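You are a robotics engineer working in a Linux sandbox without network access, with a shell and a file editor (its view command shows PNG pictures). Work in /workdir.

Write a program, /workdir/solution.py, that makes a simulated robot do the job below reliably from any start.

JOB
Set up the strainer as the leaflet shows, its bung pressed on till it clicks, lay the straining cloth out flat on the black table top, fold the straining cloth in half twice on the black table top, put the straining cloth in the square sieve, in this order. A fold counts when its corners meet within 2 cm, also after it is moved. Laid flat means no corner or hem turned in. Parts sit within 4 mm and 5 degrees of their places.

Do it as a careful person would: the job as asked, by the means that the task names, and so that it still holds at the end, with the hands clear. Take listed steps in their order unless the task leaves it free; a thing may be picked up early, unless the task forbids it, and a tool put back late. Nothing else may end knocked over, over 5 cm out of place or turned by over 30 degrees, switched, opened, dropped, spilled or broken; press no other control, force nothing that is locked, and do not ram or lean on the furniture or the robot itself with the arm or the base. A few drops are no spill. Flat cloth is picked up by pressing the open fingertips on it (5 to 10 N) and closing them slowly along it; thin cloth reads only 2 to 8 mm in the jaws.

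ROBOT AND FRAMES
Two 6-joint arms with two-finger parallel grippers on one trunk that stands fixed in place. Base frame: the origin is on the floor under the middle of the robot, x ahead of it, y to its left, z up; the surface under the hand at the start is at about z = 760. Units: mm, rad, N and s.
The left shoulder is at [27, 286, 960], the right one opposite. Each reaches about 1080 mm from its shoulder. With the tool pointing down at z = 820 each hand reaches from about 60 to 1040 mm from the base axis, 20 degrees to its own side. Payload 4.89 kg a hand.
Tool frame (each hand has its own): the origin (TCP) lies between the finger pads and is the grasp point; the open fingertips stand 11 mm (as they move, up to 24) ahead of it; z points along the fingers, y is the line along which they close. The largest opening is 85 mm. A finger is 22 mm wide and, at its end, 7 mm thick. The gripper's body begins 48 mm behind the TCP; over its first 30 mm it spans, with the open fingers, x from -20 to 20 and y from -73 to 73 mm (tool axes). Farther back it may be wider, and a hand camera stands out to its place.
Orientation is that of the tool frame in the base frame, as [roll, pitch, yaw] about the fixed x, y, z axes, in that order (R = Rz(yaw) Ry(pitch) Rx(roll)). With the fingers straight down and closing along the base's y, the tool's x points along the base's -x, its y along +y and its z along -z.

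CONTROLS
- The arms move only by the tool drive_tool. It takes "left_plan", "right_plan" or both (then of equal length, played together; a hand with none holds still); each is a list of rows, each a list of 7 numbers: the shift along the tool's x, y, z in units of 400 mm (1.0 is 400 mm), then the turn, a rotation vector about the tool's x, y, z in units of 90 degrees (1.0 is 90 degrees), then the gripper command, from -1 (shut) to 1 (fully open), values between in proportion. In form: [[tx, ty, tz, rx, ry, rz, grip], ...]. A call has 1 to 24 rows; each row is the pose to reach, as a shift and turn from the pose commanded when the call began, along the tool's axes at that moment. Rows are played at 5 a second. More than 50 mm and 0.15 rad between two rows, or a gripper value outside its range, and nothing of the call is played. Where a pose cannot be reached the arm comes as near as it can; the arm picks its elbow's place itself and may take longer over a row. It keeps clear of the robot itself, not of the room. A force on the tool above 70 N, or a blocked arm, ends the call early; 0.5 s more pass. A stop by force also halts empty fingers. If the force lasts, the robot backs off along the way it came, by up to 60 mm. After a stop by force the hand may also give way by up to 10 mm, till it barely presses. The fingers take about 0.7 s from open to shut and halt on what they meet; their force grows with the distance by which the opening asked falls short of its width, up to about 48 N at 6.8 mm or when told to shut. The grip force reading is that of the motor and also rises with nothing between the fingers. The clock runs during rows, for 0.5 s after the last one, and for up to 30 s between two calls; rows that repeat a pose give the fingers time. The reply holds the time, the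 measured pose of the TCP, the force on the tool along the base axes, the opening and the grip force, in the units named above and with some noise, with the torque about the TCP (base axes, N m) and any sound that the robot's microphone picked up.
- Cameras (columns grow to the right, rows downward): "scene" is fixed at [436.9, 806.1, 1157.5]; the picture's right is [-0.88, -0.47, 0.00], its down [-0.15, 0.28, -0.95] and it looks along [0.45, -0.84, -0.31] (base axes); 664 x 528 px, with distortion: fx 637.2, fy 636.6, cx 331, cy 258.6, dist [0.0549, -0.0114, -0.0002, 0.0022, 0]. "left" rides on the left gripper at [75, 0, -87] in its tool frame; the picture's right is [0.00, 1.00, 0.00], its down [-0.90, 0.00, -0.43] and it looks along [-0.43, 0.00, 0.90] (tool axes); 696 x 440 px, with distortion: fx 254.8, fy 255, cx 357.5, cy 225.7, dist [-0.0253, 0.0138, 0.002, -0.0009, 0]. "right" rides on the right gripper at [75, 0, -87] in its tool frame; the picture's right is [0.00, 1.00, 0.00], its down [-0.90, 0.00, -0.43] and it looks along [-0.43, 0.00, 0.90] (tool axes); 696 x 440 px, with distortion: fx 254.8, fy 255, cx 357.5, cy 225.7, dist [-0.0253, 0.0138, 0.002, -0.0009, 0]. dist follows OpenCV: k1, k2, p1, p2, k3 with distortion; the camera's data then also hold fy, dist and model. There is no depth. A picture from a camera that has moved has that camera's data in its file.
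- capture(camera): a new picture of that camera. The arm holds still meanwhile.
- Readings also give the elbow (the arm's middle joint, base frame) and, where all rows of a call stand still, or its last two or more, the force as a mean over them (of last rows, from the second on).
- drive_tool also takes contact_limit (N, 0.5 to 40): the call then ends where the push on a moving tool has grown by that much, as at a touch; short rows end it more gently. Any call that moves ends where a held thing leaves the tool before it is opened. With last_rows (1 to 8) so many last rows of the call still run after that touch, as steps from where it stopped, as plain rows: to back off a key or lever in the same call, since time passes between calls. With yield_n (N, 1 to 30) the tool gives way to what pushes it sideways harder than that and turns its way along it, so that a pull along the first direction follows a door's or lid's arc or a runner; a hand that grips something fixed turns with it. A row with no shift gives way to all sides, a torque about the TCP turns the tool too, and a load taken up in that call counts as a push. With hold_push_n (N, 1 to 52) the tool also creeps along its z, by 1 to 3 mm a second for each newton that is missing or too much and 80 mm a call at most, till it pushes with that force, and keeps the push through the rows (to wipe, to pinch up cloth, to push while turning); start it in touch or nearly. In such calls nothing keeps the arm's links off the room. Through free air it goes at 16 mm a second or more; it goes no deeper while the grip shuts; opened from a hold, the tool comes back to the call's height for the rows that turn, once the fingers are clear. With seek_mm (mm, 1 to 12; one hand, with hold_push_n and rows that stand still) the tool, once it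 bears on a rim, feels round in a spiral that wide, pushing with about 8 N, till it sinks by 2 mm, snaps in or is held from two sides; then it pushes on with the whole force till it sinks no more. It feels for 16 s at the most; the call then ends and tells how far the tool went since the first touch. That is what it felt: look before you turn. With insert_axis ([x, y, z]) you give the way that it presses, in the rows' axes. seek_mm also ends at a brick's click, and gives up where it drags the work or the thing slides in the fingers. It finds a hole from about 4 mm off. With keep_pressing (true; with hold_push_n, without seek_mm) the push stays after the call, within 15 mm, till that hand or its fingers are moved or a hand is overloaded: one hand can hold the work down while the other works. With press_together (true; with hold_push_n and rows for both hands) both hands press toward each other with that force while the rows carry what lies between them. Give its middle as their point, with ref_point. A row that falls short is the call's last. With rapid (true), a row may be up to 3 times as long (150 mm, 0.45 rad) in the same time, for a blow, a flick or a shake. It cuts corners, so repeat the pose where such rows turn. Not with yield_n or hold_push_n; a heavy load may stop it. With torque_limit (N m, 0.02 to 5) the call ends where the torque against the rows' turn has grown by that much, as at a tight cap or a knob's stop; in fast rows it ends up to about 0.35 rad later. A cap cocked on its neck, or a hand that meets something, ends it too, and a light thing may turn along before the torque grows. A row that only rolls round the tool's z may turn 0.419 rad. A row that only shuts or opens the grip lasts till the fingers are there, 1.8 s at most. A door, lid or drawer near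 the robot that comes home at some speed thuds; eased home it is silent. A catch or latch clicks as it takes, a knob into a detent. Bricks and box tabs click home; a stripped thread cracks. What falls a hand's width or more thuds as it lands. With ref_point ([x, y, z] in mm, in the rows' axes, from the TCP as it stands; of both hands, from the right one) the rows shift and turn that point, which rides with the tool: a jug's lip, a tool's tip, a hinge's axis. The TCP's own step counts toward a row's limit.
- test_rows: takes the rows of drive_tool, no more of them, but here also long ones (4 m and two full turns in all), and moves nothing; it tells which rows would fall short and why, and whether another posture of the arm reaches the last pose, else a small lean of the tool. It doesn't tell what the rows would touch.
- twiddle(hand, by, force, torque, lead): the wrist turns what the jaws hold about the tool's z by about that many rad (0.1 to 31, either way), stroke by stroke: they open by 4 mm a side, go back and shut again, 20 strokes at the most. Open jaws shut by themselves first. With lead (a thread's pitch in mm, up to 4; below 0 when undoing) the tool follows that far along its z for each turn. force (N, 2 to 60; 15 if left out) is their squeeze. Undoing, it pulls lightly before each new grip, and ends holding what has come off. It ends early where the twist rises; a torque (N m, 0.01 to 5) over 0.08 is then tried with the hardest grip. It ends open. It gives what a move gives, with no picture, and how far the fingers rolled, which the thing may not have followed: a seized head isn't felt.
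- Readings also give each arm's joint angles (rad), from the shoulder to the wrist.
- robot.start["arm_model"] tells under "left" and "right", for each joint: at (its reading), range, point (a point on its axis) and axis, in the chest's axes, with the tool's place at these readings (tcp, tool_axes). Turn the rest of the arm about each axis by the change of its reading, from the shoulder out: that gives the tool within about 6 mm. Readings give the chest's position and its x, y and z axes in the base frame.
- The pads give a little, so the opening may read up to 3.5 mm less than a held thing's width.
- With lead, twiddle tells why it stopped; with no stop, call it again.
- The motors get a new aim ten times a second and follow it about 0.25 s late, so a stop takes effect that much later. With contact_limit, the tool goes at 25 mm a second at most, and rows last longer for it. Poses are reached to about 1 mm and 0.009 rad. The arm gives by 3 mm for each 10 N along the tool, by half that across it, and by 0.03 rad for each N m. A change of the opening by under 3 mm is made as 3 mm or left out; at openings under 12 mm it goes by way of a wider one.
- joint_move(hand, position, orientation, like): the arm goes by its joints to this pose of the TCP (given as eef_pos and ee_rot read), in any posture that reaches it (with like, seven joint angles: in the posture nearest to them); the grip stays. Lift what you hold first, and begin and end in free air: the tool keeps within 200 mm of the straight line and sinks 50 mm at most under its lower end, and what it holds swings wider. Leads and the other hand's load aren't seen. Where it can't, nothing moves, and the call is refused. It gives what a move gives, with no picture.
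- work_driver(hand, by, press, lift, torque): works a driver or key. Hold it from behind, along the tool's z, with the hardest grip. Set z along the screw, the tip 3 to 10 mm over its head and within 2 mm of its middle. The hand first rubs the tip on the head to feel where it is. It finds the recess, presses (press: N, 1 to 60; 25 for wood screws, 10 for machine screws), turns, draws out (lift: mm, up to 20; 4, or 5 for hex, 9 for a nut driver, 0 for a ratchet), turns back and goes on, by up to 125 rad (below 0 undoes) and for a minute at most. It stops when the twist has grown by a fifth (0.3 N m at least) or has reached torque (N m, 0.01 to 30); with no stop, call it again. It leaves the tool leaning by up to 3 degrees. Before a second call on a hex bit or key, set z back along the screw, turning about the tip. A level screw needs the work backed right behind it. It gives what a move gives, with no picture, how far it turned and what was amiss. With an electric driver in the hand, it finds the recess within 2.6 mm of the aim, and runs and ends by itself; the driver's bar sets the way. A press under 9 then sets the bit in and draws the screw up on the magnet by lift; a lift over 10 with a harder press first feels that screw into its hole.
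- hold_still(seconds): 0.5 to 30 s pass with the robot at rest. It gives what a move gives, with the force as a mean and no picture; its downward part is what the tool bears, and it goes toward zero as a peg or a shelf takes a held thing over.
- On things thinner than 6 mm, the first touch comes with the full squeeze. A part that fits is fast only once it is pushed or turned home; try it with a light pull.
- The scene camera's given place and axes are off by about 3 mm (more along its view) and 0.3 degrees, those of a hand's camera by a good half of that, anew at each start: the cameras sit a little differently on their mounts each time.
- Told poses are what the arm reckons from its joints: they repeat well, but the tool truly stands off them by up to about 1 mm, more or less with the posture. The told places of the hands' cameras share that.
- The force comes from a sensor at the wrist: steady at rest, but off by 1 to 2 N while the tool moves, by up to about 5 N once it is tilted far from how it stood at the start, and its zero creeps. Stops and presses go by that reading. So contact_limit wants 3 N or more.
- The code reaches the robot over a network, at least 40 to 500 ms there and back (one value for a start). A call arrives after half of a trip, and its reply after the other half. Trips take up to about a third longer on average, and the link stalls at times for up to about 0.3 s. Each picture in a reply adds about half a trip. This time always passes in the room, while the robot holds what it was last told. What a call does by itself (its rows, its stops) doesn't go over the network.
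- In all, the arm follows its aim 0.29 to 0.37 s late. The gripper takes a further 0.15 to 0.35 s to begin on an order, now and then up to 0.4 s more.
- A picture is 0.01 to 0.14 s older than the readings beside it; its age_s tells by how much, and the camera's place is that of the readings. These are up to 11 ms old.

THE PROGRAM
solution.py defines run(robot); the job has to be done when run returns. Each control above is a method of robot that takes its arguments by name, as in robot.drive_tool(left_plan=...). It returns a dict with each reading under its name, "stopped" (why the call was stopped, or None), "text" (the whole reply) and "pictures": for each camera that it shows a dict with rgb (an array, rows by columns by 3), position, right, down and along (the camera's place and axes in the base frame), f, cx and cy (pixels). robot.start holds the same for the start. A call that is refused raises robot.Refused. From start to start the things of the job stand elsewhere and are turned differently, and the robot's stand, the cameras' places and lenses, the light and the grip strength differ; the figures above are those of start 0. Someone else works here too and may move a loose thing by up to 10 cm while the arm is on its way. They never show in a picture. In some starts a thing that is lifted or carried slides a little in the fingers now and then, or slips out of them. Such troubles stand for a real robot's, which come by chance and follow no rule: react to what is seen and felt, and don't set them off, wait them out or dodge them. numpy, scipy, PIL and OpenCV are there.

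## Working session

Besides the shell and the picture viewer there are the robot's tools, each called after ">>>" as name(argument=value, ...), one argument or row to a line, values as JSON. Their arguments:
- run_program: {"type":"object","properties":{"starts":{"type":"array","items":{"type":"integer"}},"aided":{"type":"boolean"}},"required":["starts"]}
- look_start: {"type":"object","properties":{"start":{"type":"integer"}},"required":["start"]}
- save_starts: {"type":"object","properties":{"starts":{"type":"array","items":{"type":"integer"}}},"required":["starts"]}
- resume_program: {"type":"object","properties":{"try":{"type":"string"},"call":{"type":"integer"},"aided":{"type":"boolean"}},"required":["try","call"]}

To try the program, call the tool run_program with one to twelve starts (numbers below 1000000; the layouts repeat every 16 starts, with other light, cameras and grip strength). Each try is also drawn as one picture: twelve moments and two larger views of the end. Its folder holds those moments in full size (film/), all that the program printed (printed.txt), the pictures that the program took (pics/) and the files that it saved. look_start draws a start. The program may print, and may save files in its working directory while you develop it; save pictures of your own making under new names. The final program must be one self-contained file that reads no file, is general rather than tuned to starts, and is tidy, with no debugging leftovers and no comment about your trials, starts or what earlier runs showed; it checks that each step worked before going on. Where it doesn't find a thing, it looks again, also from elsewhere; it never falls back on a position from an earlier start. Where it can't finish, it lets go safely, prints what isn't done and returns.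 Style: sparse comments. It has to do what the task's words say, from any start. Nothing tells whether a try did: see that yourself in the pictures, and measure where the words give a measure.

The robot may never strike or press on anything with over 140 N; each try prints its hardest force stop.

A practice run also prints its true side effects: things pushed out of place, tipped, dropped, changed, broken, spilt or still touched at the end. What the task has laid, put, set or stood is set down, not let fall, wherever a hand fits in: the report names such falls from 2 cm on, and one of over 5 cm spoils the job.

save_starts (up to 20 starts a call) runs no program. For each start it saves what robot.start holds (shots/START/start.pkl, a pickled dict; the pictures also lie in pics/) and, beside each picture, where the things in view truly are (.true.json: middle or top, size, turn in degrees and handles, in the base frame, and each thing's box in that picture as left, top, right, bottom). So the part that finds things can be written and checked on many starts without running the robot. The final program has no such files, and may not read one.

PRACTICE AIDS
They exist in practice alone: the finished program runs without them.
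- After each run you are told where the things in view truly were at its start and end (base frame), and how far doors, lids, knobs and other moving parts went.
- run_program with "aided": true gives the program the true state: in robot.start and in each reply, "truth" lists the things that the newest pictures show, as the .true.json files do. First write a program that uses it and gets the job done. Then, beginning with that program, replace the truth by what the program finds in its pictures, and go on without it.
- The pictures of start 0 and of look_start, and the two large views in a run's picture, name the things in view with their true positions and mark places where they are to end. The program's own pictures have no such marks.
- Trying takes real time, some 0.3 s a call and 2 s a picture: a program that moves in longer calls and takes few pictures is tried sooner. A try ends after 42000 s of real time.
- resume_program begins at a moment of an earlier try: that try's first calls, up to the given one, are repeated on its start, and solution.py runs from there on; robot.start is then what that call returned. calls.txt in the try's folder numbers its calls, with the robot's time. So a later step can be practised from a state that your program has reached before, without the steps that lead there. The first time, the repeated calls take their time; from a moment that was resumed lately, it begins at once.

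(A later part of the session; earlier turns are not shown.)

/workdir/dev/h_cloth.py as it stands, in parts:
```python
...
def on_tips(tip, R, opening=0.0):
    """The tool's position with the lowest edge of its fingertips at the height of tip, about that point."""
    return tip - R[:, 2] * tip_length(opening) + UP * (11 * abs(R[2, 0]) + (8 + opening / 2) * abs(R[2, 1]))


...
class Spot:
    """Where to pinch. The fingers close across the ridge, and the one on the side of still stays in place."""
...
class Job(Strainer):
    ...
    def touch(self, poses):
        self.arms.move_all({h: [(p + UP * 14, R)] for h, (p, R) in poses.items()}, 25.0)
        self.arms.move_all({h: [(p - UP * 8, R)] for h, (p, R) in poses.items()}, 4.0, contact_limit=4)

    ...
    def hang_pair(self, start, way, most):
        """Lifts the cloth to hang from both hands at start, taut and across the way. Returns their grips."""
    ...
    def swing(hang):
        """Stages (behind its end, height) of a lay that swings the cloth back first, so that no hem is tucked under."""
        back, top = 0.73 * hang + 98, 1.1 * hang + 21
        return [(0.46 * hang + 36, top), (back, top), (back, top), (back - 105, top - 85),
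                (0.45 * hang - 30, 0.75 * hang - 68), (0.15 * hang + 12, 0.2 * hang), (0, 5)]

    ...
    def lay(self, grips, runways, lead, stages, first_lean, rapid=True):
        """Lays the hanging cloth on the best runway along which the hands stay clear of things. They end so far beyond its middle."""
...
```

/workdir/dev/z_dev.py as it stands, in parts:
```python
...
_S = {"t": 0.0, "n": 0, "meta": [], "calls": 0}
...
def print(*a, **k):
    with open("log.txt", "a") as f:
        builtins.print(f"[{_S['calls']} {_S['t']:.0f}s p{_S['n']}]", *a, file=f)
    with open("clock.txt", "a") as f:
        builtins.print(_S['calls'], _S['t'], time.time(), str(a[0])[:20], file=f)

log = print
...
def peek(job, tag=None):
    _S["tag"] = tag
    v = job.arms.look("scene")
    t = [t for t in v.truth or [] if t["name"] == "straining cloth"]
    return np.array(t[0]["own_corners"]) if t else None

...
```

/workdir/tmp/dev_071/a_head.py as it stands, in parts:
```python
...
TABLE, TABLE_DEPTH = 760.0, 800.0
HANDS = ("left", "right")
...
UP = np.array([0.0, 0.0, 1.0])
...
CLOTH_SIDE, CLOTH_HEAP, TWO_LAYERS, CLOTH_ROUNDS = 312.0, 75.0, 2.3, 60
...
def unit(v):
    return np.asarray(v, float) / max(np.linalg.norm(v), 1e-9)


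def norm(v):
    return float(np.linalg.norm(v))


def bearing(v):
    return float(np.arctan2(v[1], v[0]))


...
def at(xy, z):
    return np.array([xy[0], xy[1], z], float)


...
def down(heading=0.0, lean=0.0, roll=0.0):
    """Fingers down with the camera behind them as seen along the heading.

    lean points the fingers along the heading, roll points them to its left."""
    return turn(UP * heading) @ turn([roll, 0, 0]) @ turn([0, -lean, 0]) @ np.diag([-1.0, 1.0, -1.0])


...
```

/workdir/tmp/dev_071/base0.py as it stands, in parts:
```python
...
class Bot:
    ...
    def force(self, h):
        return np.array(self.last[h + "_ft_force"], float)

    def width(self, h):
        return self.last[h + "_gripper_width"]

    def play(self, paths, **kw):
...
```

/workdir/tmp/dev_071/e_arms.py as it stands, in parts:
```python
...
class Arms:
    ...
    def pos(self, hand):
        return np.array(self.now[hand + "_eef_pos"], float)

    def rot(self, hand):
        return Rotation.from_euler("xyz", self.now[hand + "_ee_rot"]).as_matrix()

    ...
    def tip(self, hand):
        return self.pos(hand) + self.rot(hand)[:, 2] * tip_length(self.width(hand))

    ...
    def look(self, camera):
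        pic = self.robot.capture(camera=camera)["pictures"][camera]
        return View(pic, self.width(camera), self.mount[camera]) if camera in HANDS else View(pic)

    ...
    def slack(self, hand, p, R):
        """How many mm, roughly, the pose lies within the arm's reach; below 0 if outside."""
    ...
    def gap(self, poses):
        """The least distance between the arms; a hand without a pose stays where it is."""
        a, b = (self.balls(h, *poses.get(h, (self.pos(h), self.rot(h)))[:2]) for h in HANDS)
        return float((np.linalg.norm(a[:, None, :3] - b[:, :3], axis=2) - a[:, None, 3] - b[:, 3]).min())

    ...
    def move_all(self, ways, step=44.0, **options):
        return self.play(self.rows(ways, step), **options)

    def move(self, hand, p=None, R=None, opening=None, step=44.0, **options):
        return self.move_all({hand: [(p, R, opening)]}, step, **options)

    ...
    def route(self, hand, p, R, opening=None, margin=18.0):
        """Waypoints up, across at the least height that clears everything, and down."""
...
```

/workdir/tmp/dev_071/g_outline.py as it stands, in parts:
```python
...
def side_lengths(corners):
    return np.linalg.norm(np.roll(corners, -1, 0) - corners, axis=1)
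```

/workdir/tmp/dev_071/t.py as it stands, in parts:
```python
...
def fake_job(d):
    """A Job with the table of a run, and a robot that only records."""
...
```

```bash
cd /workdir; cat dev/g_outline.py dev/z_dev.py dev/t.py dev/pics dev/mk.sh dev/m9.py dev/m8.py
```

```text
# ---------------------------------------------------------------- the cloth in pictures

def fit_line(points):
    """A point on the line through points, and its direction from the first to the last."""
    middle = points.mean(0)
    d = np.linalg.svd(points - middle, full_matrices=False)[2][0]
    return middle, d * np.sign(d @ (points[-1] - points[0]))


def cross(a, b):
    return a[..., 0] * b[..., 1] - a[..., 1] * b[..., 0]


def crossing(a, b):
    return a[0] + a[1] * cross(b[0] - a[0], b[1]) / (cross(a[1], b[1]) or 1e-9)


class Corner:
    """A point of the outline where it turns sharply, and how much it looks like one of the cloth's own corners."""

    def __init__(self, outline, index):
        self.index = index
        runs = [outline.stretch(index, index + s * 160) for s in (1, -1)]
        lines = [fit_line(run[3:20]) for run in runs]
        self.tip, self.blunt = outline.points[index], norm(crossing(*lines) - outline.points[index])
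        if self.blunt < 12:
            self.tip = (self.tip + crossing(*lines)) / 2
        self.angle = np.degrees(np.arccos(np.clip(lines[0][1] @ lines[1][1], -1, 1)))
        self.hems = [at(d, 0) for _, d in lines]
        self.inward = unit(sum(self.hems))
        self.straight = []
        for run, (middle, d) in zip(runs, lines):
            off = np.abs(cross(run - middle, d)) - 0.08 * np.linalg.norm(run - self.tip, axis=1)
            self.straight.append(outline.SPACING * (3 + np.argmax(np.r_[off[3:] > 1.5, True])))
        inside = self.tip + np.array([a * lines[0][1] + b * lines[1][1]
                                      for a in range(6, 50, 3) for b in range(6, 56 - a, 3)])
        inside = np.c_[inside, np.full(len(inside), TABLE + 2)]
        levels = [np.log(v.sample(v.grey, inside) + 10) for v in outline.views if v.sees(inside).all()]
        self.rough = np.mean([level.std() for level in levels]) if levels else 0.1
        self.quality = np.exp(-0.5 * ((self.angle - 90) / 16) ** 2 - max(self.blunt - 3, 0) / 8 - self.rough / 0.15)
        self.quality *= np.clip(min(self.straight) / 70, 0.4, 1)


class Outline:
    """The cloth's outline on a level, as evenly spaced points, anticlockwise."""

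    SPACING = 2.0

    def __init__(self, views, grid, blob, unknown):
        self.views = views
        contour = max(cv2.findContours(blob.astype(np.uint8), cv2.RETR_EXTERNAL, cv2.CHAIN_APPROX_NONE)[0], key=len)
        points = ndimage.gaussian_filter1d(grid.place(contour[:, 0, ::-1]), 1.0, axis=0, mode="wrap")
        self.area = cross(points, np.roll(points, -1, 0)).sum() / 2
        points, self.area = points[::int(np.sign(self.area))], abs(self.area)
        way = np.r_[0, np.cumsum(np.linalg.norm(np.diff(points, axis=0), axis=1))]
        self.points = np.stack([np.interp(np.arange(0, way[-1], self.SPACING), way, c) for c in points.T], 1)
        self.cut = grid.value(morph(unknown, cv2.MORPH_DILATE, 3), self.points, True)
        self.middle = (self.points.min(0) + self.points.max(0)) / 2

    @classmethod
    def find(cls, views, zones, masks, near, z=TABLE + 2):
        grid = Grid(near[:2] - 450, near[:2] + 450, 1.25)
        plane = grid.plane(z)
        seen = np.array([v.sample((zone & (v.clear > 0)).astype(np.uint8) * 255, plane) > 250 for v, zone in zip(views, zones)])
        hit = np.array([v.sample(mask.astype(np.uint8) * 255, plane) > 127 for v, mask in zip(views, masks)])
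        found = blobs(morph((hit | ~seen).all(0) & seen.any(0), cv2.MORPH_OPEN, 1), 4000 / grid.step ** 2)
        return cls(views, grid, found[0], ~seen.any(0)) if found else None

    def stretch(self, first, last):
        return self.points[np.arange(first, last, 1 if last > first else -1) % len(self.points)]

    def corners(self):
        ahead, behind = (np.roll(self.points, s * 12, 0) - self.points for s in (-1, 1))
        inner = np.arctan2(cross(ahead, behind), (ahead * behind).sum(1)) % (2 * np.pi)
        sharpest = (inner == ndimage.minimum_filter1d(inner, 21, mode="wrap")) & (inner < np.radians(145))
        return [Corner(self, i) for i in np.flatnonzero(sharpest & ~ndimage.maximum_filter1d(self.cut, 15, mode="wrap"))]

    def hem(self, corner, sense):
        """The outline from a corner on, for as long as it runs without a kink."""
        run = self.stretch(corner.index, corner.index + sense * 165)
        heading = np.unwrap(np.arctan2(*(run[8:] - run[:-8]).T[::-1]))
        kink = np.abs(heading[8:] - heading[:-8]) > 0.5
        kink |= np.abs(heading[8:] - heading[4]) > 0.8
        kink[:6] = False
        return run[:10 + np.argmax(np.r_[kink, True])]

    def to_bulge(self, corner, rng):
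        """The outline from a corner to a place that stands well out to one side of it."""
        offsets = self.points - corner.tip
        score = np.abs(cross(offsets, unit(offsets.mean(0)))) + 25 * np.sign(cross(offsets, offsets.mean(0))) * rng.normal()
        score -= np.maximum(np.abs(np.linalg.norm(offsets, axis=1) - rng.uniform(170, 250)) - 30, 0)
        count = int(wrap(np.argmax(score) - corner.index, len(self.points)))
        return self.stretch(corner.index, corner.index + np.sign(count) * max(abs(count) + 13, 40))

    def steps(self, a, b):
        return int(wrap(b.index - a.index, len(self.points)))

    def between(self, a, b):
        """The outline's length between two corners, the shorter way round, and how far it strays from straight."""
        run = self.stretch(a.index, a.index + self.steps(a, b))
        return len(run) * self.SPACING, np.abs(cross(run - a.tip, unit(b.tip - a.tip))).max()

    def quad(self):
        """The four corners of the best quadrilateral, how far the outline misses each, and its worst stray."""
        box = cv2.boxPoints(cv2.minAreaRect(self.points.astype(np.float32)))
        box = box[np.argsort([bearing(c - box.mean(0)) for c in box])]
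        ends = [int(np.argmax(self.points @ (unit(c - box[k - 1]) + unit(c - box[(k + 1) % 4])))) for k, c in enumerate(box)]
        sides = [self.stretch(a, a + max((b - a) % len(self.points), 12)) for a, b in zip(ends, np.roll(ends, -1))]
        lines = [[fit_line(part) for part in (side[4:][:len(side) // 3 + 2], side[:-4][-len(side) // 3 - 2:])] for side in sides]
        corners = np.array([crossing(lines[k - 1][1], lines[k][0]) for k in range(4)])
        blunt = np.array([np.linalg.norm(self.points - c, axis=1).min() for c in corners])
        stray = max(np.abs(cross(side - corners[k], unit(corners[(k + 1) % 4] - corners[k]))).max() for k, side in enumerate(sides))
        return corners, blunt, stray


def side_lengths(corners):
    return np.linalg.norm(np.roll(corners, -1, 0) - corners, axis=1)


import pickle, builtins, traceback, time, os, re
np.set_printoptions(precision=2, suppress=True, linewidth=200, legacy="1.25")
_S = {"t": 0.0, "n": 0, "meta": [], "calls": 0}
_m = re.search(r"start(\d+)", os.getcwd())
START = int(_m.group(1)) if _m else -1

def print(*a, **k):
    with open("log.txt", "a") as f:
        builtins.print(f"[{_S['calls']} {_S['t']:.0f}s p{_S['n']}]", *a, file=f)
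    with open("clock.txt", "a") as f:
        builtins.print(_S['calls'], _S['t'], time.time(), str(a[0])[:20], file=f)

log = print

class Spy:
    def __init__(self, robot):
        self._r, self.start, self.Refused = robot, robot.start, robot.Refused
        self.truth = robot.start.get("truth")
        if "arm_model" not in self.start or "left_eef_pos" not in self.start:
            self.start = dict(self.hold_still(seconds=0.5))
            self.start["arm_model"] = {"left": {"point": [[60, 420, 0]]}, "right": {"point": [[60, -420, 0]]}}
    def __getattr__(self, name):
        f = getattr(self._r, name)
        def call(**k):
            r = f(**k)
            _S["calls"] += 1
            _S["t"] = r.get("time", _S["t"])
            if name == "capture":
                self.truth = r.get("truth"); self.pic = r["pictures"][k["camera"]]
            extra = [l for l in r["text"].split("\n") if not l.startswith(("left_", "right_", "chest", "time", "taken")) and "as much as was" not in l and "joints allow" not in l and "every row" not in l]
            if extra: print("   >>", " | ".join(extra)[:130 if name == "test_rows" else 300])
            return r
        return call

_look = Arms.look
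def _look2(self, camera):
    v = _look(self, camera)
    _S["n"] += 1
    pic = {k: x for k, x in self.robot.pic.items() if k != "rgb"}
    _S["meta"].append(dict(pic=pic, cam=camera, opening=self.width(camera) if camera in HANDS else None, mount=self.mount.get(camera),
                           truth=self.robot.truth, call=_S["calls"], tag=_S.pop("tag", None), now={k: x for k, x in self.now.items() if k not in ("pictures", "text", "truth", "arm_model")}))
    pickle.dump(_S["meta"], open("meta.pkl", "wb"))
    v.truth = self.robot.truth
    for t in v.truth or []:
        if t["name"] == "straining cloth" and _S.get("cloth"):
            K = np.array(t["own_corners"])
            print("   truth", K.astype(int).tolist(), t["top_z"], t["lies_open"], np.linalg.norm(K - np.roll(K, -1, 0), axis=1).astype(int))
    return v
Arms.look = _look2

def peek(job, tag=None):
    _S["tag"] = tag
    v = job.arms.look("scene")
    t = [t for t in v.truth or [] if t["name"] == "straining cloth"]
    return np.array(t[0]["own_corners"]) if t else None

_recover = Bench.recover
def _recover2(self):
    _S["mishaps"] = _S.get("mishaps", 0) + 1
    if _S["mishaps"] > _S.get("cap", 8): raise RuntimeError("dev cap")
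    _recover(self)
Bench.recover = _recover2

_do_cloth = Job.do_cloth
def _do_cloth2(job):
    _S["cloth"] = True; _S["mishaps"] = 0; print("ASSEMBLED")
    pickle.dump(dict(table=job.table.__dict__ | {"grid": None}, pan=job.pan, sieve=job.sieve, mount=job.arms.mount), open("state.pkl", "wb"))
    _do_cloth(job); print("FINISHED", peek(job))
Job.do_cloth = _do_cloth2
main = run

def run(robot):
    try:
        main(Spy(robot))
    except BaseException:
        print(traceback.format_exc())
        builtins.print(traceback.format_exc().splitlines()[-1])

import sys,glob,json,pickle,time
sys.path.insert(0,'/workdir/dev')
for _f in sorted(glob.glob('/workdir/dev/[a-y]_*.py')): exec(compile(open(_f).read(),_f,'exec'))
from mont import mont
_S={}
np.set_printoptions(precision=2,suppress=True,linewidth=200)
def load(f,mount=None,opening=85):
    d=pickle.load(open(f,'rb'))
    pic,r=d[0],d[1]
    if len(d)>2:
        opening=d[2]
        if mount is None: mount=d[3]
    v=View(pic,None if pic['rgb'].shape[0]==528 else opening,mount);v.reply=r
    return v
def things(r,name): return [t for t in r['truth'] if t['name']==name and 'centre' in t]
def bgr(v): return v.rgb[...,::-1].copy()
def dots(im,px,col=(0,0,255),r=1):
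    for p in np.atleast_2d(px):
        if np.isfinite(p).all(): cv2.circle(im,(int(p[0]*16),int(p[1]*16)),r*16,col,-1,cv2.LINE_AA,4)
    return im
class Run:
    def __init__(s,d):
        s.d=d if '/' in d else glob.glob(f'/workdir/runs/{d}')[0]
        s.meta=pickle.load(open(s.d+'/meta.pkl','rb'));s.files=sorted(glob.glob(s.d+'/pics/*.png'),key=lambda f:int(f.split('/')[-1].split('_')[0]))[-len(s.meta):]
    def __len__(s): return len(s.meta)
    def __getitem__(s,n):
        n=n-1 if n>0 else n
        m=s.meta[n];pic=dict(m['pic']);pic['rgb']=cv2.imread(s.files[n])[...,::-1]
        v=View(pic,m['opening'],m['mount']);v.meta=m;v.truth=m['truth'];return v
    def show(s,ns,out='/workdir/tmp/a.png',cols=3,scale=.7):
        ims=[]
        for n in ns:
            im=cv2.imread(s.files[n-1 if n>0 else n]);cv2.putText(im,f'p{n}',(5,22),0,.8,(0,255,255),2);ims.append(im)
        mont(ims,out,cols,scale)
def topview(v,c,half=230,step=1.6,z=762):
    g=Grid((c[0]-half,c[1]-half),(c[0]+half,c[1]+half),step)
    im=np.ascontiguousarray(v.sample(v.rgb,g.plane(z))[::-1,::-1,::-1])
    to=lambda xy:(np.array(g.shape)-1-g.cell(xy))[...,::-1]
    return im,to
def sheet(pattern,tags,out='/workdir/tmp/a.png',cols=6,half=230,step=1.8,centre=None):
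    ims=[]
    runs=sorted(glob.glob('/workdir/runs/'+pattern),key=lambda d:(d.split('/')[-1][:3],int(d.split('start')[-1])))
    for tag in tags:
        for d in runs:
            r=Run(d)
            for n,m in enumerate(r.meta):
                if m.get('tag')==tag:
                    v=r[n+1];t=[t for t in (v.truth or []) if t['name']=='straining cloth']
                    if m['cam']=='scene':
                        c=v.project(np.array(t[0]['centre'])).astype(int);s=int(half/step)
                        im=cv2.getRectSubPix(bgr(v),(2*s,2*s),(float(c[0]),float(c[1])))
                    else:
                        im,to=topview(v,t[0]['centre'] if t else centre,half,step)
                        for i,k in enumerate(t[0]['own_corners'] if t else []):
                            p=to(v.on_plane(v.project(np.array(k)),762));dots(im,p,(0,0,255),2);cv2.putText(im,str(i),(int(p[0])+3,int(p[1])-3),0,.45,(255,0,0),1)
                    cv2.putText(im,f"{d.split('start')[-1]} {tag} p{n+1}",(3,14),0,.45,(0,255,255),1);ims.append(im)
    mont(ims,out,cols,1)
def table_of(r):
    views=[r[n] for n in range(1,5)]
    b=Bench.__new__(Bench);b.table=Table();t=b.table
    pan=search_pan(views);t.find_top(views);t.find_board(views);t.find_leaflet(views);b.set_pan(pan);t.trim_top()
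    return t
def cloth_truth(v):
    t=[t for t in (v.truth or []) if t['name']=='straining cloth']
    return t[0] if t else None
def story(d,out='/workdir/tmp/a.png',cols=6,step=2.2,first=1,half=250,ret=False):
    r=Run(d);ims=[];last=None
    for n,m in enumerate(r.meta):
        if n+1<first or not m.get('tag'): continue
        v=r[n+1];t=cloth_truth(v)
        if t is None: continue
        im,to=topview(v,t['centre'],half,step)
        for i,k in enumerate(t['own_corners']):
            p=to(v.on_plane(v.project(np.array(k)),762));dots(im,p,(0,0,255),2);cv2.putText(im,str(i),(int(p[0])+3,int(p[1])-3),0,.45,(255,0,0),1)
        cv2.putText(im,f"{d.split('start')[-1]} {m['tag']} p{n+1} {t['lies_open']}",(3,14),0,.45,(0,255,255),1);ims.append(im)
    if ret: return ims
    mont(ims,out,cols,1)
def stories(run,starts,cols=9,step=2.6,half=220,out='/workdir/tmp/a.png'):
    ims=[]
    for s in starts:
        r=Run(f'{run}_start{s}');a=[];last=None
        for n,m in enumerate(r.meta):
            if m.get('tag') not in ('see','sieve'): continue
            v=r[n+1];t=cloth_truth(v)
            if t is None: continue
            K=np.array(t['own_corners'])
            if last is not None and np.abs(K-last).max()<4: continue
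            last=K
            im,to=topview(v,t['centre'],half,step)
            for i,k in enumerate(K):
                p=to(v.on_plane(v.project(k),762));dots(im,p,(0,0,255),2);cv2.putText(im,str(i),(int(p[0])+3,int(p[1])-3),0,.4,(255,0,0),1)
            cv2.putText(im,f"{s} p{n+2} {t['lies_open']}",(3,12),0,.4,(0,255,255),1);a.append(im)
        if a: ims+=a+[np.zeros_like(a[0])]*((-len(a))%cols)
    mont(ims,out,cols,1)
import os
def fake_job(d):
    """A Job with the table of a run, and a robot that only records."""
    r=Run(d);st=pickle.load(open(r.d+'/state.pkl','rb')) if os.path.exists(r.d+'/state.pkl') else None
    class Rb:
        class Refused(Exception): pass
        start=dict(r.meta[-1]['now'],arm_model={"left": {"point": [[60, 420, 0]]}, "right": {"point": [[60, -420, 0]]}})
        def test_rows(s,**k): return {'text':''}
    job=Job(Rb())
    if st:
        job.table.__dict__.update(st['table']|{'grid':job.table.grid});job.pan,job.sieve=st['pan'],st['sieve'];job.table.edge=job.table.grid.xy[job.table.top][:,0].min()-4
    return r,job
def flats(runs,lo=0.9,hi=2):
    for d in runs:
        r,job=fake_job(d)
        if job.sieve is None: continue
        for n,m in enumerate(r.meta):
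            if m.get('tag')=='see' and m['cam']=='left' and n+1<len(r):
                t=cloth_truth(r[n+1])
                if t and lo<t['lies_open']<hi:
                    job.cloth=at(t['centre'],TABLE);o=job.outline_in([r[n+1],r[n+2]])
                    if o: yield d,n+1,r,job,o,t
def crops(d,ns=None,size=240,out='/workdir/tmp/a.png',cols=4,px=340):
    r=Run(d);ims=[]
    for n in ns or range(1,len(r)+1):
        v=r[n];t=cloth_truth(v)
        if t is None: continue
        c=v.project(np.array(t['centre']))
        im=cv2.resize(cv2.getRectSubPix(bgr(v),(size,size),(float(c[0]),float(c[1]))),(px,px),interpolation=cv2.INTER_CUBIC);cv2.putText(im,f"p{n} {v.meta.get('tag')}",(3,14),0,.5,(0,255,255),1);ims.append(im)
    mont(ims,out,cols,1)
def tipcrops(d,ns,size=130,px=260,cols=5,out='/workdir/tmp/a.png'):
    r=Run(d);ims=[]
    for n in ns:
        v=r[n];t=cloth_truth(v);K=np.array(t['own_corners']);c=v.project(K.mean(0))
        im=cv2.resize(cv2.getRectSubPix(bgr(v),(size,size),(float(c[0]),float(c[1]))),(px,px),interpolation=cv2.INTER_CUBIC)
        for i,k in enumerate(K):
            p=(v.project(k)-c)*px/size+px/2;dots(im,p,(0,0,255),2);cv2.putText(im,str(i),(int(p[0])+3,int(p[1])-3),0,.4,(255,0,0),1)
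        cv2.putText(im,f"p{n} {v.meta.get('tag')}",(3,14),0,.5,(0,255,255),1);ims.append(im)
    mont(ims,out,cols,1)
log=print
#!/bin/bash
# pics [first] [size] [cols]: log and pictures of the last run (scene cropped round the cloth)
cd /workdir; d=$(ls runs | tail -1); echo $d; grep -v truth runs/$d/log.txt | cut -c1-220; dev/py <<F
r=Run('$d');ims=[];size=${2:-260};px=380
for n in range(${1:-3},len(r)+1):
    v=r[n];t=cloth_truth(v)
    c=v.project(np.array(t['centre'])) if t else np.array([350.,220]);sz=size if v.meta['cam']=='scene' else 400
    if v.meta['cam']!='scene': c=np.array([np.clip(c[0],200,496),220.])
    im=cv2.resize(cv2.getRectSubPix(bgr(v),(sz,sz),(float(c[0]),float(c[1]))),(px,px),interpolation=cv2.INTER_CUBIC)
    for i,q in enumerate(np.array(t['own_corners']) if t else []):
        p=(v.project(q)-c)*px/sz+px/2;dots(im,p,(0,0,255),2)
    cv2.putText(im,f"p{n} {v.meta.get('tag')}",(3,14),0,.5,(0,255,255),1);ims.append(im)
mont(ims,'/workdir/tmp/a.png',${3:-4},1)
F
#!/bin/bash
cd /workdir; cat dev/[a-y]_*.py dev/z_dev.py $(for m in "$@"; do echo dev/$m.py; done) > solution.py; python3 -m py_compile solution.py && date

CLOTH_ROUNDS = 5
FOLDS = 0
def main(robot):
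    job = resumed(robot)
    job.table.things.pop("cloth", None); job.cloth = np.array([520.0, 60.0, TABLE]); _S["cap"] = 1
    job.folds, job.crease = FOLDS, np.array([-1.0, 0, 0])
    job.do_cloth(); print("DONE")

CLOTH_ROUNDS = 22
```

```bash
cd /workdir
cat > dev/x.py <<'E'

RUN = int(re.search(r"(\d+)_start", os.getcwd()).group(1))
def state(job, tag):
    K = peek(job, str(tag)); a = job.arms
    log("RESULT", tag, [(round(a.width(h), 1), round(a.force(h)[2], 1), round(a.tip(h)[2] - TABLE, 1)) for h in HANDS], K.round().tolist(), np.linalg.norm(K - np.roll(K, -1, 0), axis=1).round())

def hand_pic(job, hand, tag):
    _S["tag"] = tag; job.arms.look(hand)

def EXP(job):
    arms = job.arms
    o, c, b = look(job)
    s = side_lengths(c); k = int(s[1] + s[3] > s[0] + s[2])
    a, b = sorted((at((c[i] + c[(i + 1) % 4]) / 2, TABLE) for i in (k, k + 2)), key=lambda q: q[0])
    d = unit(b - a)
    N, F = "right", "left"
    RN, RF = down(bearing(d), 0.25), down(bearing(-d), 0.25)
    pN, pF = on_tips(b - d * 85, RN, 78), on_tips(b - d * 22, RF, 60)
    log("gap", arms.gap({N: (pN, RN), F: (pF, RF)}), arms.slack(N, pN, RN), arms.slack(F, pF, RF))
    arms.move_all({N: arms.route(N, pN + UP * 60, RN, 78.0), F: arms.route(F, pF + UP * 60, RF, 60.0)})
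    job.stills = {h: np.zeros(3) for h in HANDS}
    job.spots = {N: Spot(a, d, 44, d), F: Spot(b, -d, 44, -d)}
    job.touch({N: (pN, RN)})
    table_z = arms.tip(N)[2]
    steps = np.r_[[78] * 3, np.arange(74, 29, -4), 30, 30]
    p, R = arms.pos(N), arms.rot(N)
    arms.play({N: [(p + R[:, 0] * 0.3 * (k % 2) * (k < len(steps) - 2), R, w) for k, w in enumerate(steps)]}, hold_push_n=7, keep_pressing=True)
    state(job, "arch"); hand_pic(job, F, "f")
    arms.move(F, on_tips(b - d * 22 + UP * 5, RF), RF, step=12.0)
    arms.play({F: [(arms.pos(F) + d * 0.3 * (k % 2), arms.rot(F), w) for k, w in enumerate((48, 36, 26, 18, 12, 0, 0, 0))]})
    state(job, "clamp"); hand_pic(job, F, "f")
    with suppress(Slipped):
        arms.move(N, arms.pos(N) + UP * 4, step=4.0)
    arms.move_all({N: [(arms.pos(N) + UP * 4, None, 50.0), (arms.pos(N) + UP * 45,), (on_tips(a + d * 22 + UP * 45, RN),), (on_tips(a + d * 22 + UP * 5, RN),)]}, 12.0)
    state(job, "over"); hand_pic(job, N, "n")
    arms.play({N: [(arms.pos(N) + d * 0.3 * (k % 2), arms.rot(N), w) for k, w in enumerate((40, 30, 20, 12, 0, 0, 0))]})
    state(job, "both")
    job.folds, opening = 1, 56
    yaws = np.pi + np.radians([0, 10, -10, 20, -20, -30])
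    runways = job.runways((CLOTH_SIDE / 2 + 24, norm(b - a)), 60, yaws, (500.0, 60.0), (0.7, 0.55, 0.4, 0.25))
    best, lead = runways[0], CLOTH_SIDE / 4 - 0.38 * opening
    stages = job.swing(CLOTH_SIDE / 2 + 6 - opening / 2)
    grips = job.hang_pair(best.centre + best.way * (lead - stages[0][0]) + UP * stages[0][1], best.way, norm(b - a) - 20)
    job.lay(grips, runways, lead, lambda runway: stages, 0.1)
    state(job, "laid")
    arms.play({h: [(arms.pos(h), arms.rot(h), x) for x in (14, 26, 26)] for h in HANDS})
    back = job.crease * (0.45 * opening + 8)
    arms.move_all({h: [(arms.pos(h) + back + UP * 12,), (arms.pos(h) + back + job.crease * 10 + UP * 85, R, 44.0)] for h, (_, R) in grips.items()}, 12.0)
    state(job, "free")
    look(job)
E
dev/mk.sh stdata m18 x
```

```text
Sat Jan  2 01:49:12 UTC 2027
```

>>> resume_program(
  try="068_start44",
  call=358,
  aided=true,
)

```text
start 44: the program ran to its end; ended at 793 s after 5 calls; force stops 0; side effects: none; picture: runs/081_start44/film.png
truly, at the start (base frame, mm): straining pan middle [727.0, 451.0, 790.0], turned 103.0 degrees; support bar middle [528.0, -228.0, 781.0], turned -103.0 degrees; support bar middle [572.0, -239.0, 781.0], turned -103.0 degrees; support bar middle [617.0, -250.0, 781.0], turned -103.0 degrees; square sieve middle [807.0, -313.0, 786.0], turned 33.0 degrees; drain bung middle [527.0, 192.0, 772.0], turned -175.0 degrees; straining cloth middle [718.0, 46.0, 780.0], its own corners [[692.0, 30.0, 761.0], [756.0, -39.0, 761.0], [773.0, 38.0, 816.0], [611.0, 144.0, 761.0]], 23% lying open; black table top top [725.0, 100.0, 760.0], turned 0.0 degrees; square sieve top [807.0, -313.0, 772.0], turned 33.0 degrees; sieve board middle [691.0,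 -268.0, 768.0], turned -103.0 degrees
truly, at the end (base frame, mm): straining pan middle [727.0, 451.0, 790.0], turned 103.0 degrees; support bar middle [660.0, 437.0, 803.0], turned -77.0 degrees; support bar middle [728.0, 451.0, 803.0], turned -77.0 degrees; support bar middle [796.0, 467.0, 803.0], turned -78.0 degrees; square sieve middle [728.0, 451.0, 827.0], turned 12.0 degrees; straining cloth middle [531.0, 106.0, 762.0], its own corners [[605.0, 261.0, 761.0], [597.0, -52.0, 761.0], [602.0, -53.0, 767.0], [604.0, 261.0, 762.0]], 49% lying open; black table top top [725.0, 100.0, 760.0], turned 0.0 degrees; square sieve top [728.0, 451.0, 813.0], turned 102.0 degrees; sieve board middle [691.0, -268.0, 768.0], turned -103.0 degrees; strainer leaflet middle [1027.0, 112.0, 893.0], turned -89.0 degrees
<run_path>.Mishap: the left hand can't get there
```

```bash
cd /workdir; ls runs | tail -2; grep -v truth runs/081_start44/log.txt | cut -c1-260
```

```text
080_start44
081_start44
[3 784s p2] quad [[446.0, -51.0], [608.0, -52.0], [605.0, 265.0], [447.0, 266.0]] [162. 317. 158. 318.] [8. 4. 4. 3.] 7.0 0.516 0.0
[3 784s p2] gap 12.421952587572619 253.1805281333484 16.10856590497729
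[5 792s p2]    >> left hand out of reach, approached as far as the arm can: row 2 (row 2: the arm would meet the other arm; short by 14.0 mm and 0.157 rad)
[5 792s p2] Traceback (most recent call last):
  File "solution.py", line 2509, in run
    main(Spy(robot))
    ~~~~^^^^^^^^^^^^
  File "solution.py", line 2539, in main
    EXP(job)
    ~~~^^^^^
  File "solution.py", line 2559, in EXP
    arms.move_all({N: arms.route(N, pN + UP * 60, RN, 78.0), F: arms.route(F, pF + UP * 60, RF, 60.0)})
    ~~~~~~~~~~~~~^^^^^^^^^^^^^^^^^^^^^^^^^^^^^^^^^^^^^^^^^^^^^^^^^^^^^^^^^^^^^^^^^^^^^^^^^^^^^^^^^^^^^^
  File "solution.py", line 865, in move_all
    return self.play(self.rows(ways, step), **options)
           ~~~~~~~~~^^^^^^^^^^^^^^^^^^^^^^^^^^^^^^^^^^
  File "solution.py", line 839, in play
    raise Mishap(f"the {hand} hand can't get there")
<run_path>.Mishap: the left hand can't get there
```

```bash
cd /workdir; dev/py <<'E'
r,job=fake_job('081_start44');arms=job.arms
for bx,by in ((606,107),(560,40),(640,0),(600,-60)):
  b=np.array([bx,by,TABLE]);d=np.array([1.,0,0])
  print(b)
  for N,F in (("right","left"),("left","right")):
    for lN,lF in ((.25,.25),(.4,.25),(.25,.4),(.4,.4),(.55,.25),(.55,0.1),(0.1,.55),(0,.7),(.55,.4)):
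      RN,RF=down(0,lN),down(np.pi,lF)
      pN,pF=on_tips(b-d*85,RN,78),on_tips(b-d*22,RF,60)
      print('  ',N,lN,lF,round(arms.gap({N:(pN,RN),F:(pF,RF)})),round(arms.slack(N,pN,RN)),round(arms.slack(F,pF,RF)))
E
```

```text
[606. 107. 760.]
   right 0.25 0.25 13 254 19
   right 0.4 0.25 45 273 19
   right 0.25 0.4 46 254 12
   right 0.4 0.4 48 273 12
   right 0.55 0.25 47 289 19
   right 0.55 0.1 44 289 26
   right 0.1 0.55 47 230 7
   right 0 0.7 48 213 3
   right 0.55 0.4 49 289 12
   left 0.25 0.25 31 192 118
   left 0.4 0.25 45 166 118
   left 0.25 0.4 46 192 85
   left 0.4 0.4 48 166 85
   left 0.55 0.25 47 146 118
   left 0.55 0.1 44 146 139
   left 0.1 0.55 47 223 53
   left 0 0.7 48 245 21
   left 0.55 0.4 49 146 85
[560.  40. 760.]
   right 0.25 0.25 20 267 67
   right 0.4 0.25 45 246 67
   right 0.25 0.4 46 267 58
   right 0.4 0.4 48 246 58
   right 0.55 0.25 47 231 67
   right 0.55 0.1 44 231 77
   right 0.1 0.55 47 290 51
   right 0 0.7 48 295 45
   right 0.55 0.4 49 231 58
   left 0.25 0.25 27 204 109
   left 0.4 0.25 45 181 109
   left 0.25 0.4 46 204 99
   left 0.4 0.4 48 181 99
   left 0.55 0.25 47 165 109
   left 0.55 0.1 44 165 121
   left 0.1 0.55 47 231 91
   left 0 0.7 48 250 83
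   left 0.55 0.4 49 165 99
[640.   0. 760.]
   right 0.25 0.25 20 291 70
   right 0.4 0.25 45 267 70
   right 0.25 0.4 46 291 62
   right 0.4 0.4 48 267 62
   right 0.55 0.25 47 249 70
   right 0.55 0.1 44 249 78
   right 0.1 0.55 47 285 55
   right 0 0.7 48 265 49
   right 0.55 0.4 49 249 62
   left 0.25 0.25 20 291 69
   left 0.4 0.25 45 267 69
   left 0.25 0.4 46 291 62
   left 0.4 0.4 48 267 62
   left 0.55 0.25 47 249 69
   left 0.55 0.1 44 249 78
   left 0.1 0.55 47 285 55
   left 0 0.7 48 265 49
   left 0.55 0.4 49 249 62
[600. -60. 760.]
   right 0.25 0.25 27 219 108
   right 0.4 0.25 45 194 108
   right 0.25 0.4 46 219 99
   right 0.4 0.4 48 194 99
   right 0.55 0.25 47 176 108
   right 0.55 0.1 44 176 119
   right 0.1 0.55 47 247 86
   right 0 0.7 48 268 53
   right 0.55 0.4 49 176 99
   left 0.25 0.25 17 295 47
   left 0.4 0.25 45 287 47
   left 0.25 0.4 46 295 39
   left 0.4 0.4 48 287 39
   left 0.55 0.25 47 272 47
   left 0.55 0.1 44 272 55
   left 0.1 0.55 47 270 33
   left 0 0.7 48 252 28
   left 0.55 0.4 49 272 39
```

```bash
cd /workdir; sed -i 's/N, F = "right", "left"/N, F = "left", "right"/; s/down(bearing(-d), 0.25)/down(bearing(-d), 0.42)/' dev/x.py; dev/mk.sh stdata m18 x
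```

```text
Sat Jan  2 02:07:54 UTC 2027
```

>>> resume_program(
  try="068_start44",
  call=358,
  aided=true,
)

```text
start 44: the program ran to its end; ended at 848 s after 34 calls; force stops 0; side effects: none; picture: runs/082_start44/film.png
truly, at the start (base frame, mm): straining pan middle [727.0, 451.0, 790.0], turned 103.0 degrees; support bar middle [528.0, -228.0, 781.0], turned -103.0 degrees; support bar middle [572.0, -239.0, 781.0], turned -103.0 degrees; support bar middle [617.0, -250.0, 781.0], turned -103.0 degrees; square sieve middle [807.0, -313.0, 786.0], turned 33.0 degrees; drain bung middle [527.0, 192.0, 772.0], turned -175.0 degrees; straining cloth middle [718.0, 46.0, 780.0], its own corners [[692.0, 30.0, 761.0], [756.0, -39.0, 761.0], [773.0, 38.0, 816.0], [611.0, 144.0, 761.0]], 23% lying open; black table top top [725.0, 100.0, 760.0], turned 0.0 degrees; square sieve top [807.0, -313.0, 772.0], turned 33.0 degrees; sieve board middle [691.0, -268.0, 768.0], turned -103.0 degrees
truly, at the end (base frame, mm): straining pan middle [727.0, 451.0, 790.0], turned 103.0 degrees; support bar middle [660.0, 437.0, 803.0], turned -77.0 degrees; support bar middle [728.0, 451.0, 803.0], turned -77.0 degrees; support bar middle [796.0, 467.0, 803.0], turned -78.0 degrees; square sieve middle [728.0, 451.0, 827.0], turned 12.0 degrees; straining cloth middle [504.0, 58.0, 763.0], its own corners [[586.0, -7.0, 762.0], [587.0, -5.0, 762.0], [579.0, -12.0, 762.0], [587.0, -5.0, 763.0]], 26% lying open; black table top top [725.0, 100.0, 760.0], turned 0.0 degrees; square sieve top [728.0, 451.0, 813.0], turned 102.0 degrees
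```

```bash
cd /workdir; dev/pics 3 220 4
```

```text
082_start44
[3 784s p2] quad [[446.0, -51.0], [608.0, -52.0], [605.0, 265.0], [447.0, 266.0]] [162. 317. 158. 318.] [8. 4. 4. 3.] 7.0 0.516 0.0
[3 784s p2] gap 46.289348083030205 192.15146391838118 82.0131285220715
[9 801s p3] RESULT arch [(30.0, 8.8, 3.4), (60.0, 1.8, 64.3)] [[586.0, 251.0, 761.0], [585.0, -38.0, 761.0], [588.0, -40.0, 767.0], [585.0, 252.0, 761.0]] [289.   7. 292.   1.]
[13 812s p5] RESULT clamp [(30.0, 6.6, 3.5), (4.1, 2.0, 9.4)] [[591.0, 247.0, 761.0], [589.0, -35.0, 761.0], [593.0, -36.0, 767.0], [590.0, 248.0, 761.0]] [282.   7. 284.   1.]
[17 817s p7] RESULT over [(49.9, -0.8, 11.2), (4.1, 2.1, 9.4)] [[591.0, 247.0, 761.0], [589.0, -35.0, 761.0], [593.0, -36.0, 767.0], [590.0, 248.0, 761.0]] [282.   7. 284.   1.]
[20 822s p9] RESULT both [(2.4, -0.8, 8.2), (4.1, 2.1, 9.3)] [[590.0, 247.0, 761.0], [587.0, -35.0, 761.0], [591.0, -35.0, 767.0], [589.0, 248.0, 761.0]] [282.   7. 283.   1.]
[22 830s p9] span 112.6195488577033
[23 830s p10] lay [444.  61.] [-1.  0.] 1 0 0.7
[28 837s p11] RESULT laid [(2.4, -1.2, 11.4), (4.1, 0.0, 11.5)] [[586.0, -7.0, 762.0], [587.0, -5.0, 762.0], [579.0, -12.0, 762.0], [587.0, -5.0, 763.0]] [ 2. 11. 11.  2.]
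[31 843s p12] RESULT free [(44.4, -0.7, 93.3), (43.9, 0.6, 92.8)] [[586.0, -7.0, 762.0], [587.0, -5.0, 762.0], [579.0, -12.0, 762.0], [587.0, -5.0, 763.0]] [ 2. 11. 11.  2.]
[34 847s p14] quad [[430.0, -27.0], [590.0, -12.0], [574.0, 152.0], [412.0, 131.0]] [160. 165. 163. 159.] [3. 7. 5. 3.] 4.1 0.264 0.0
```

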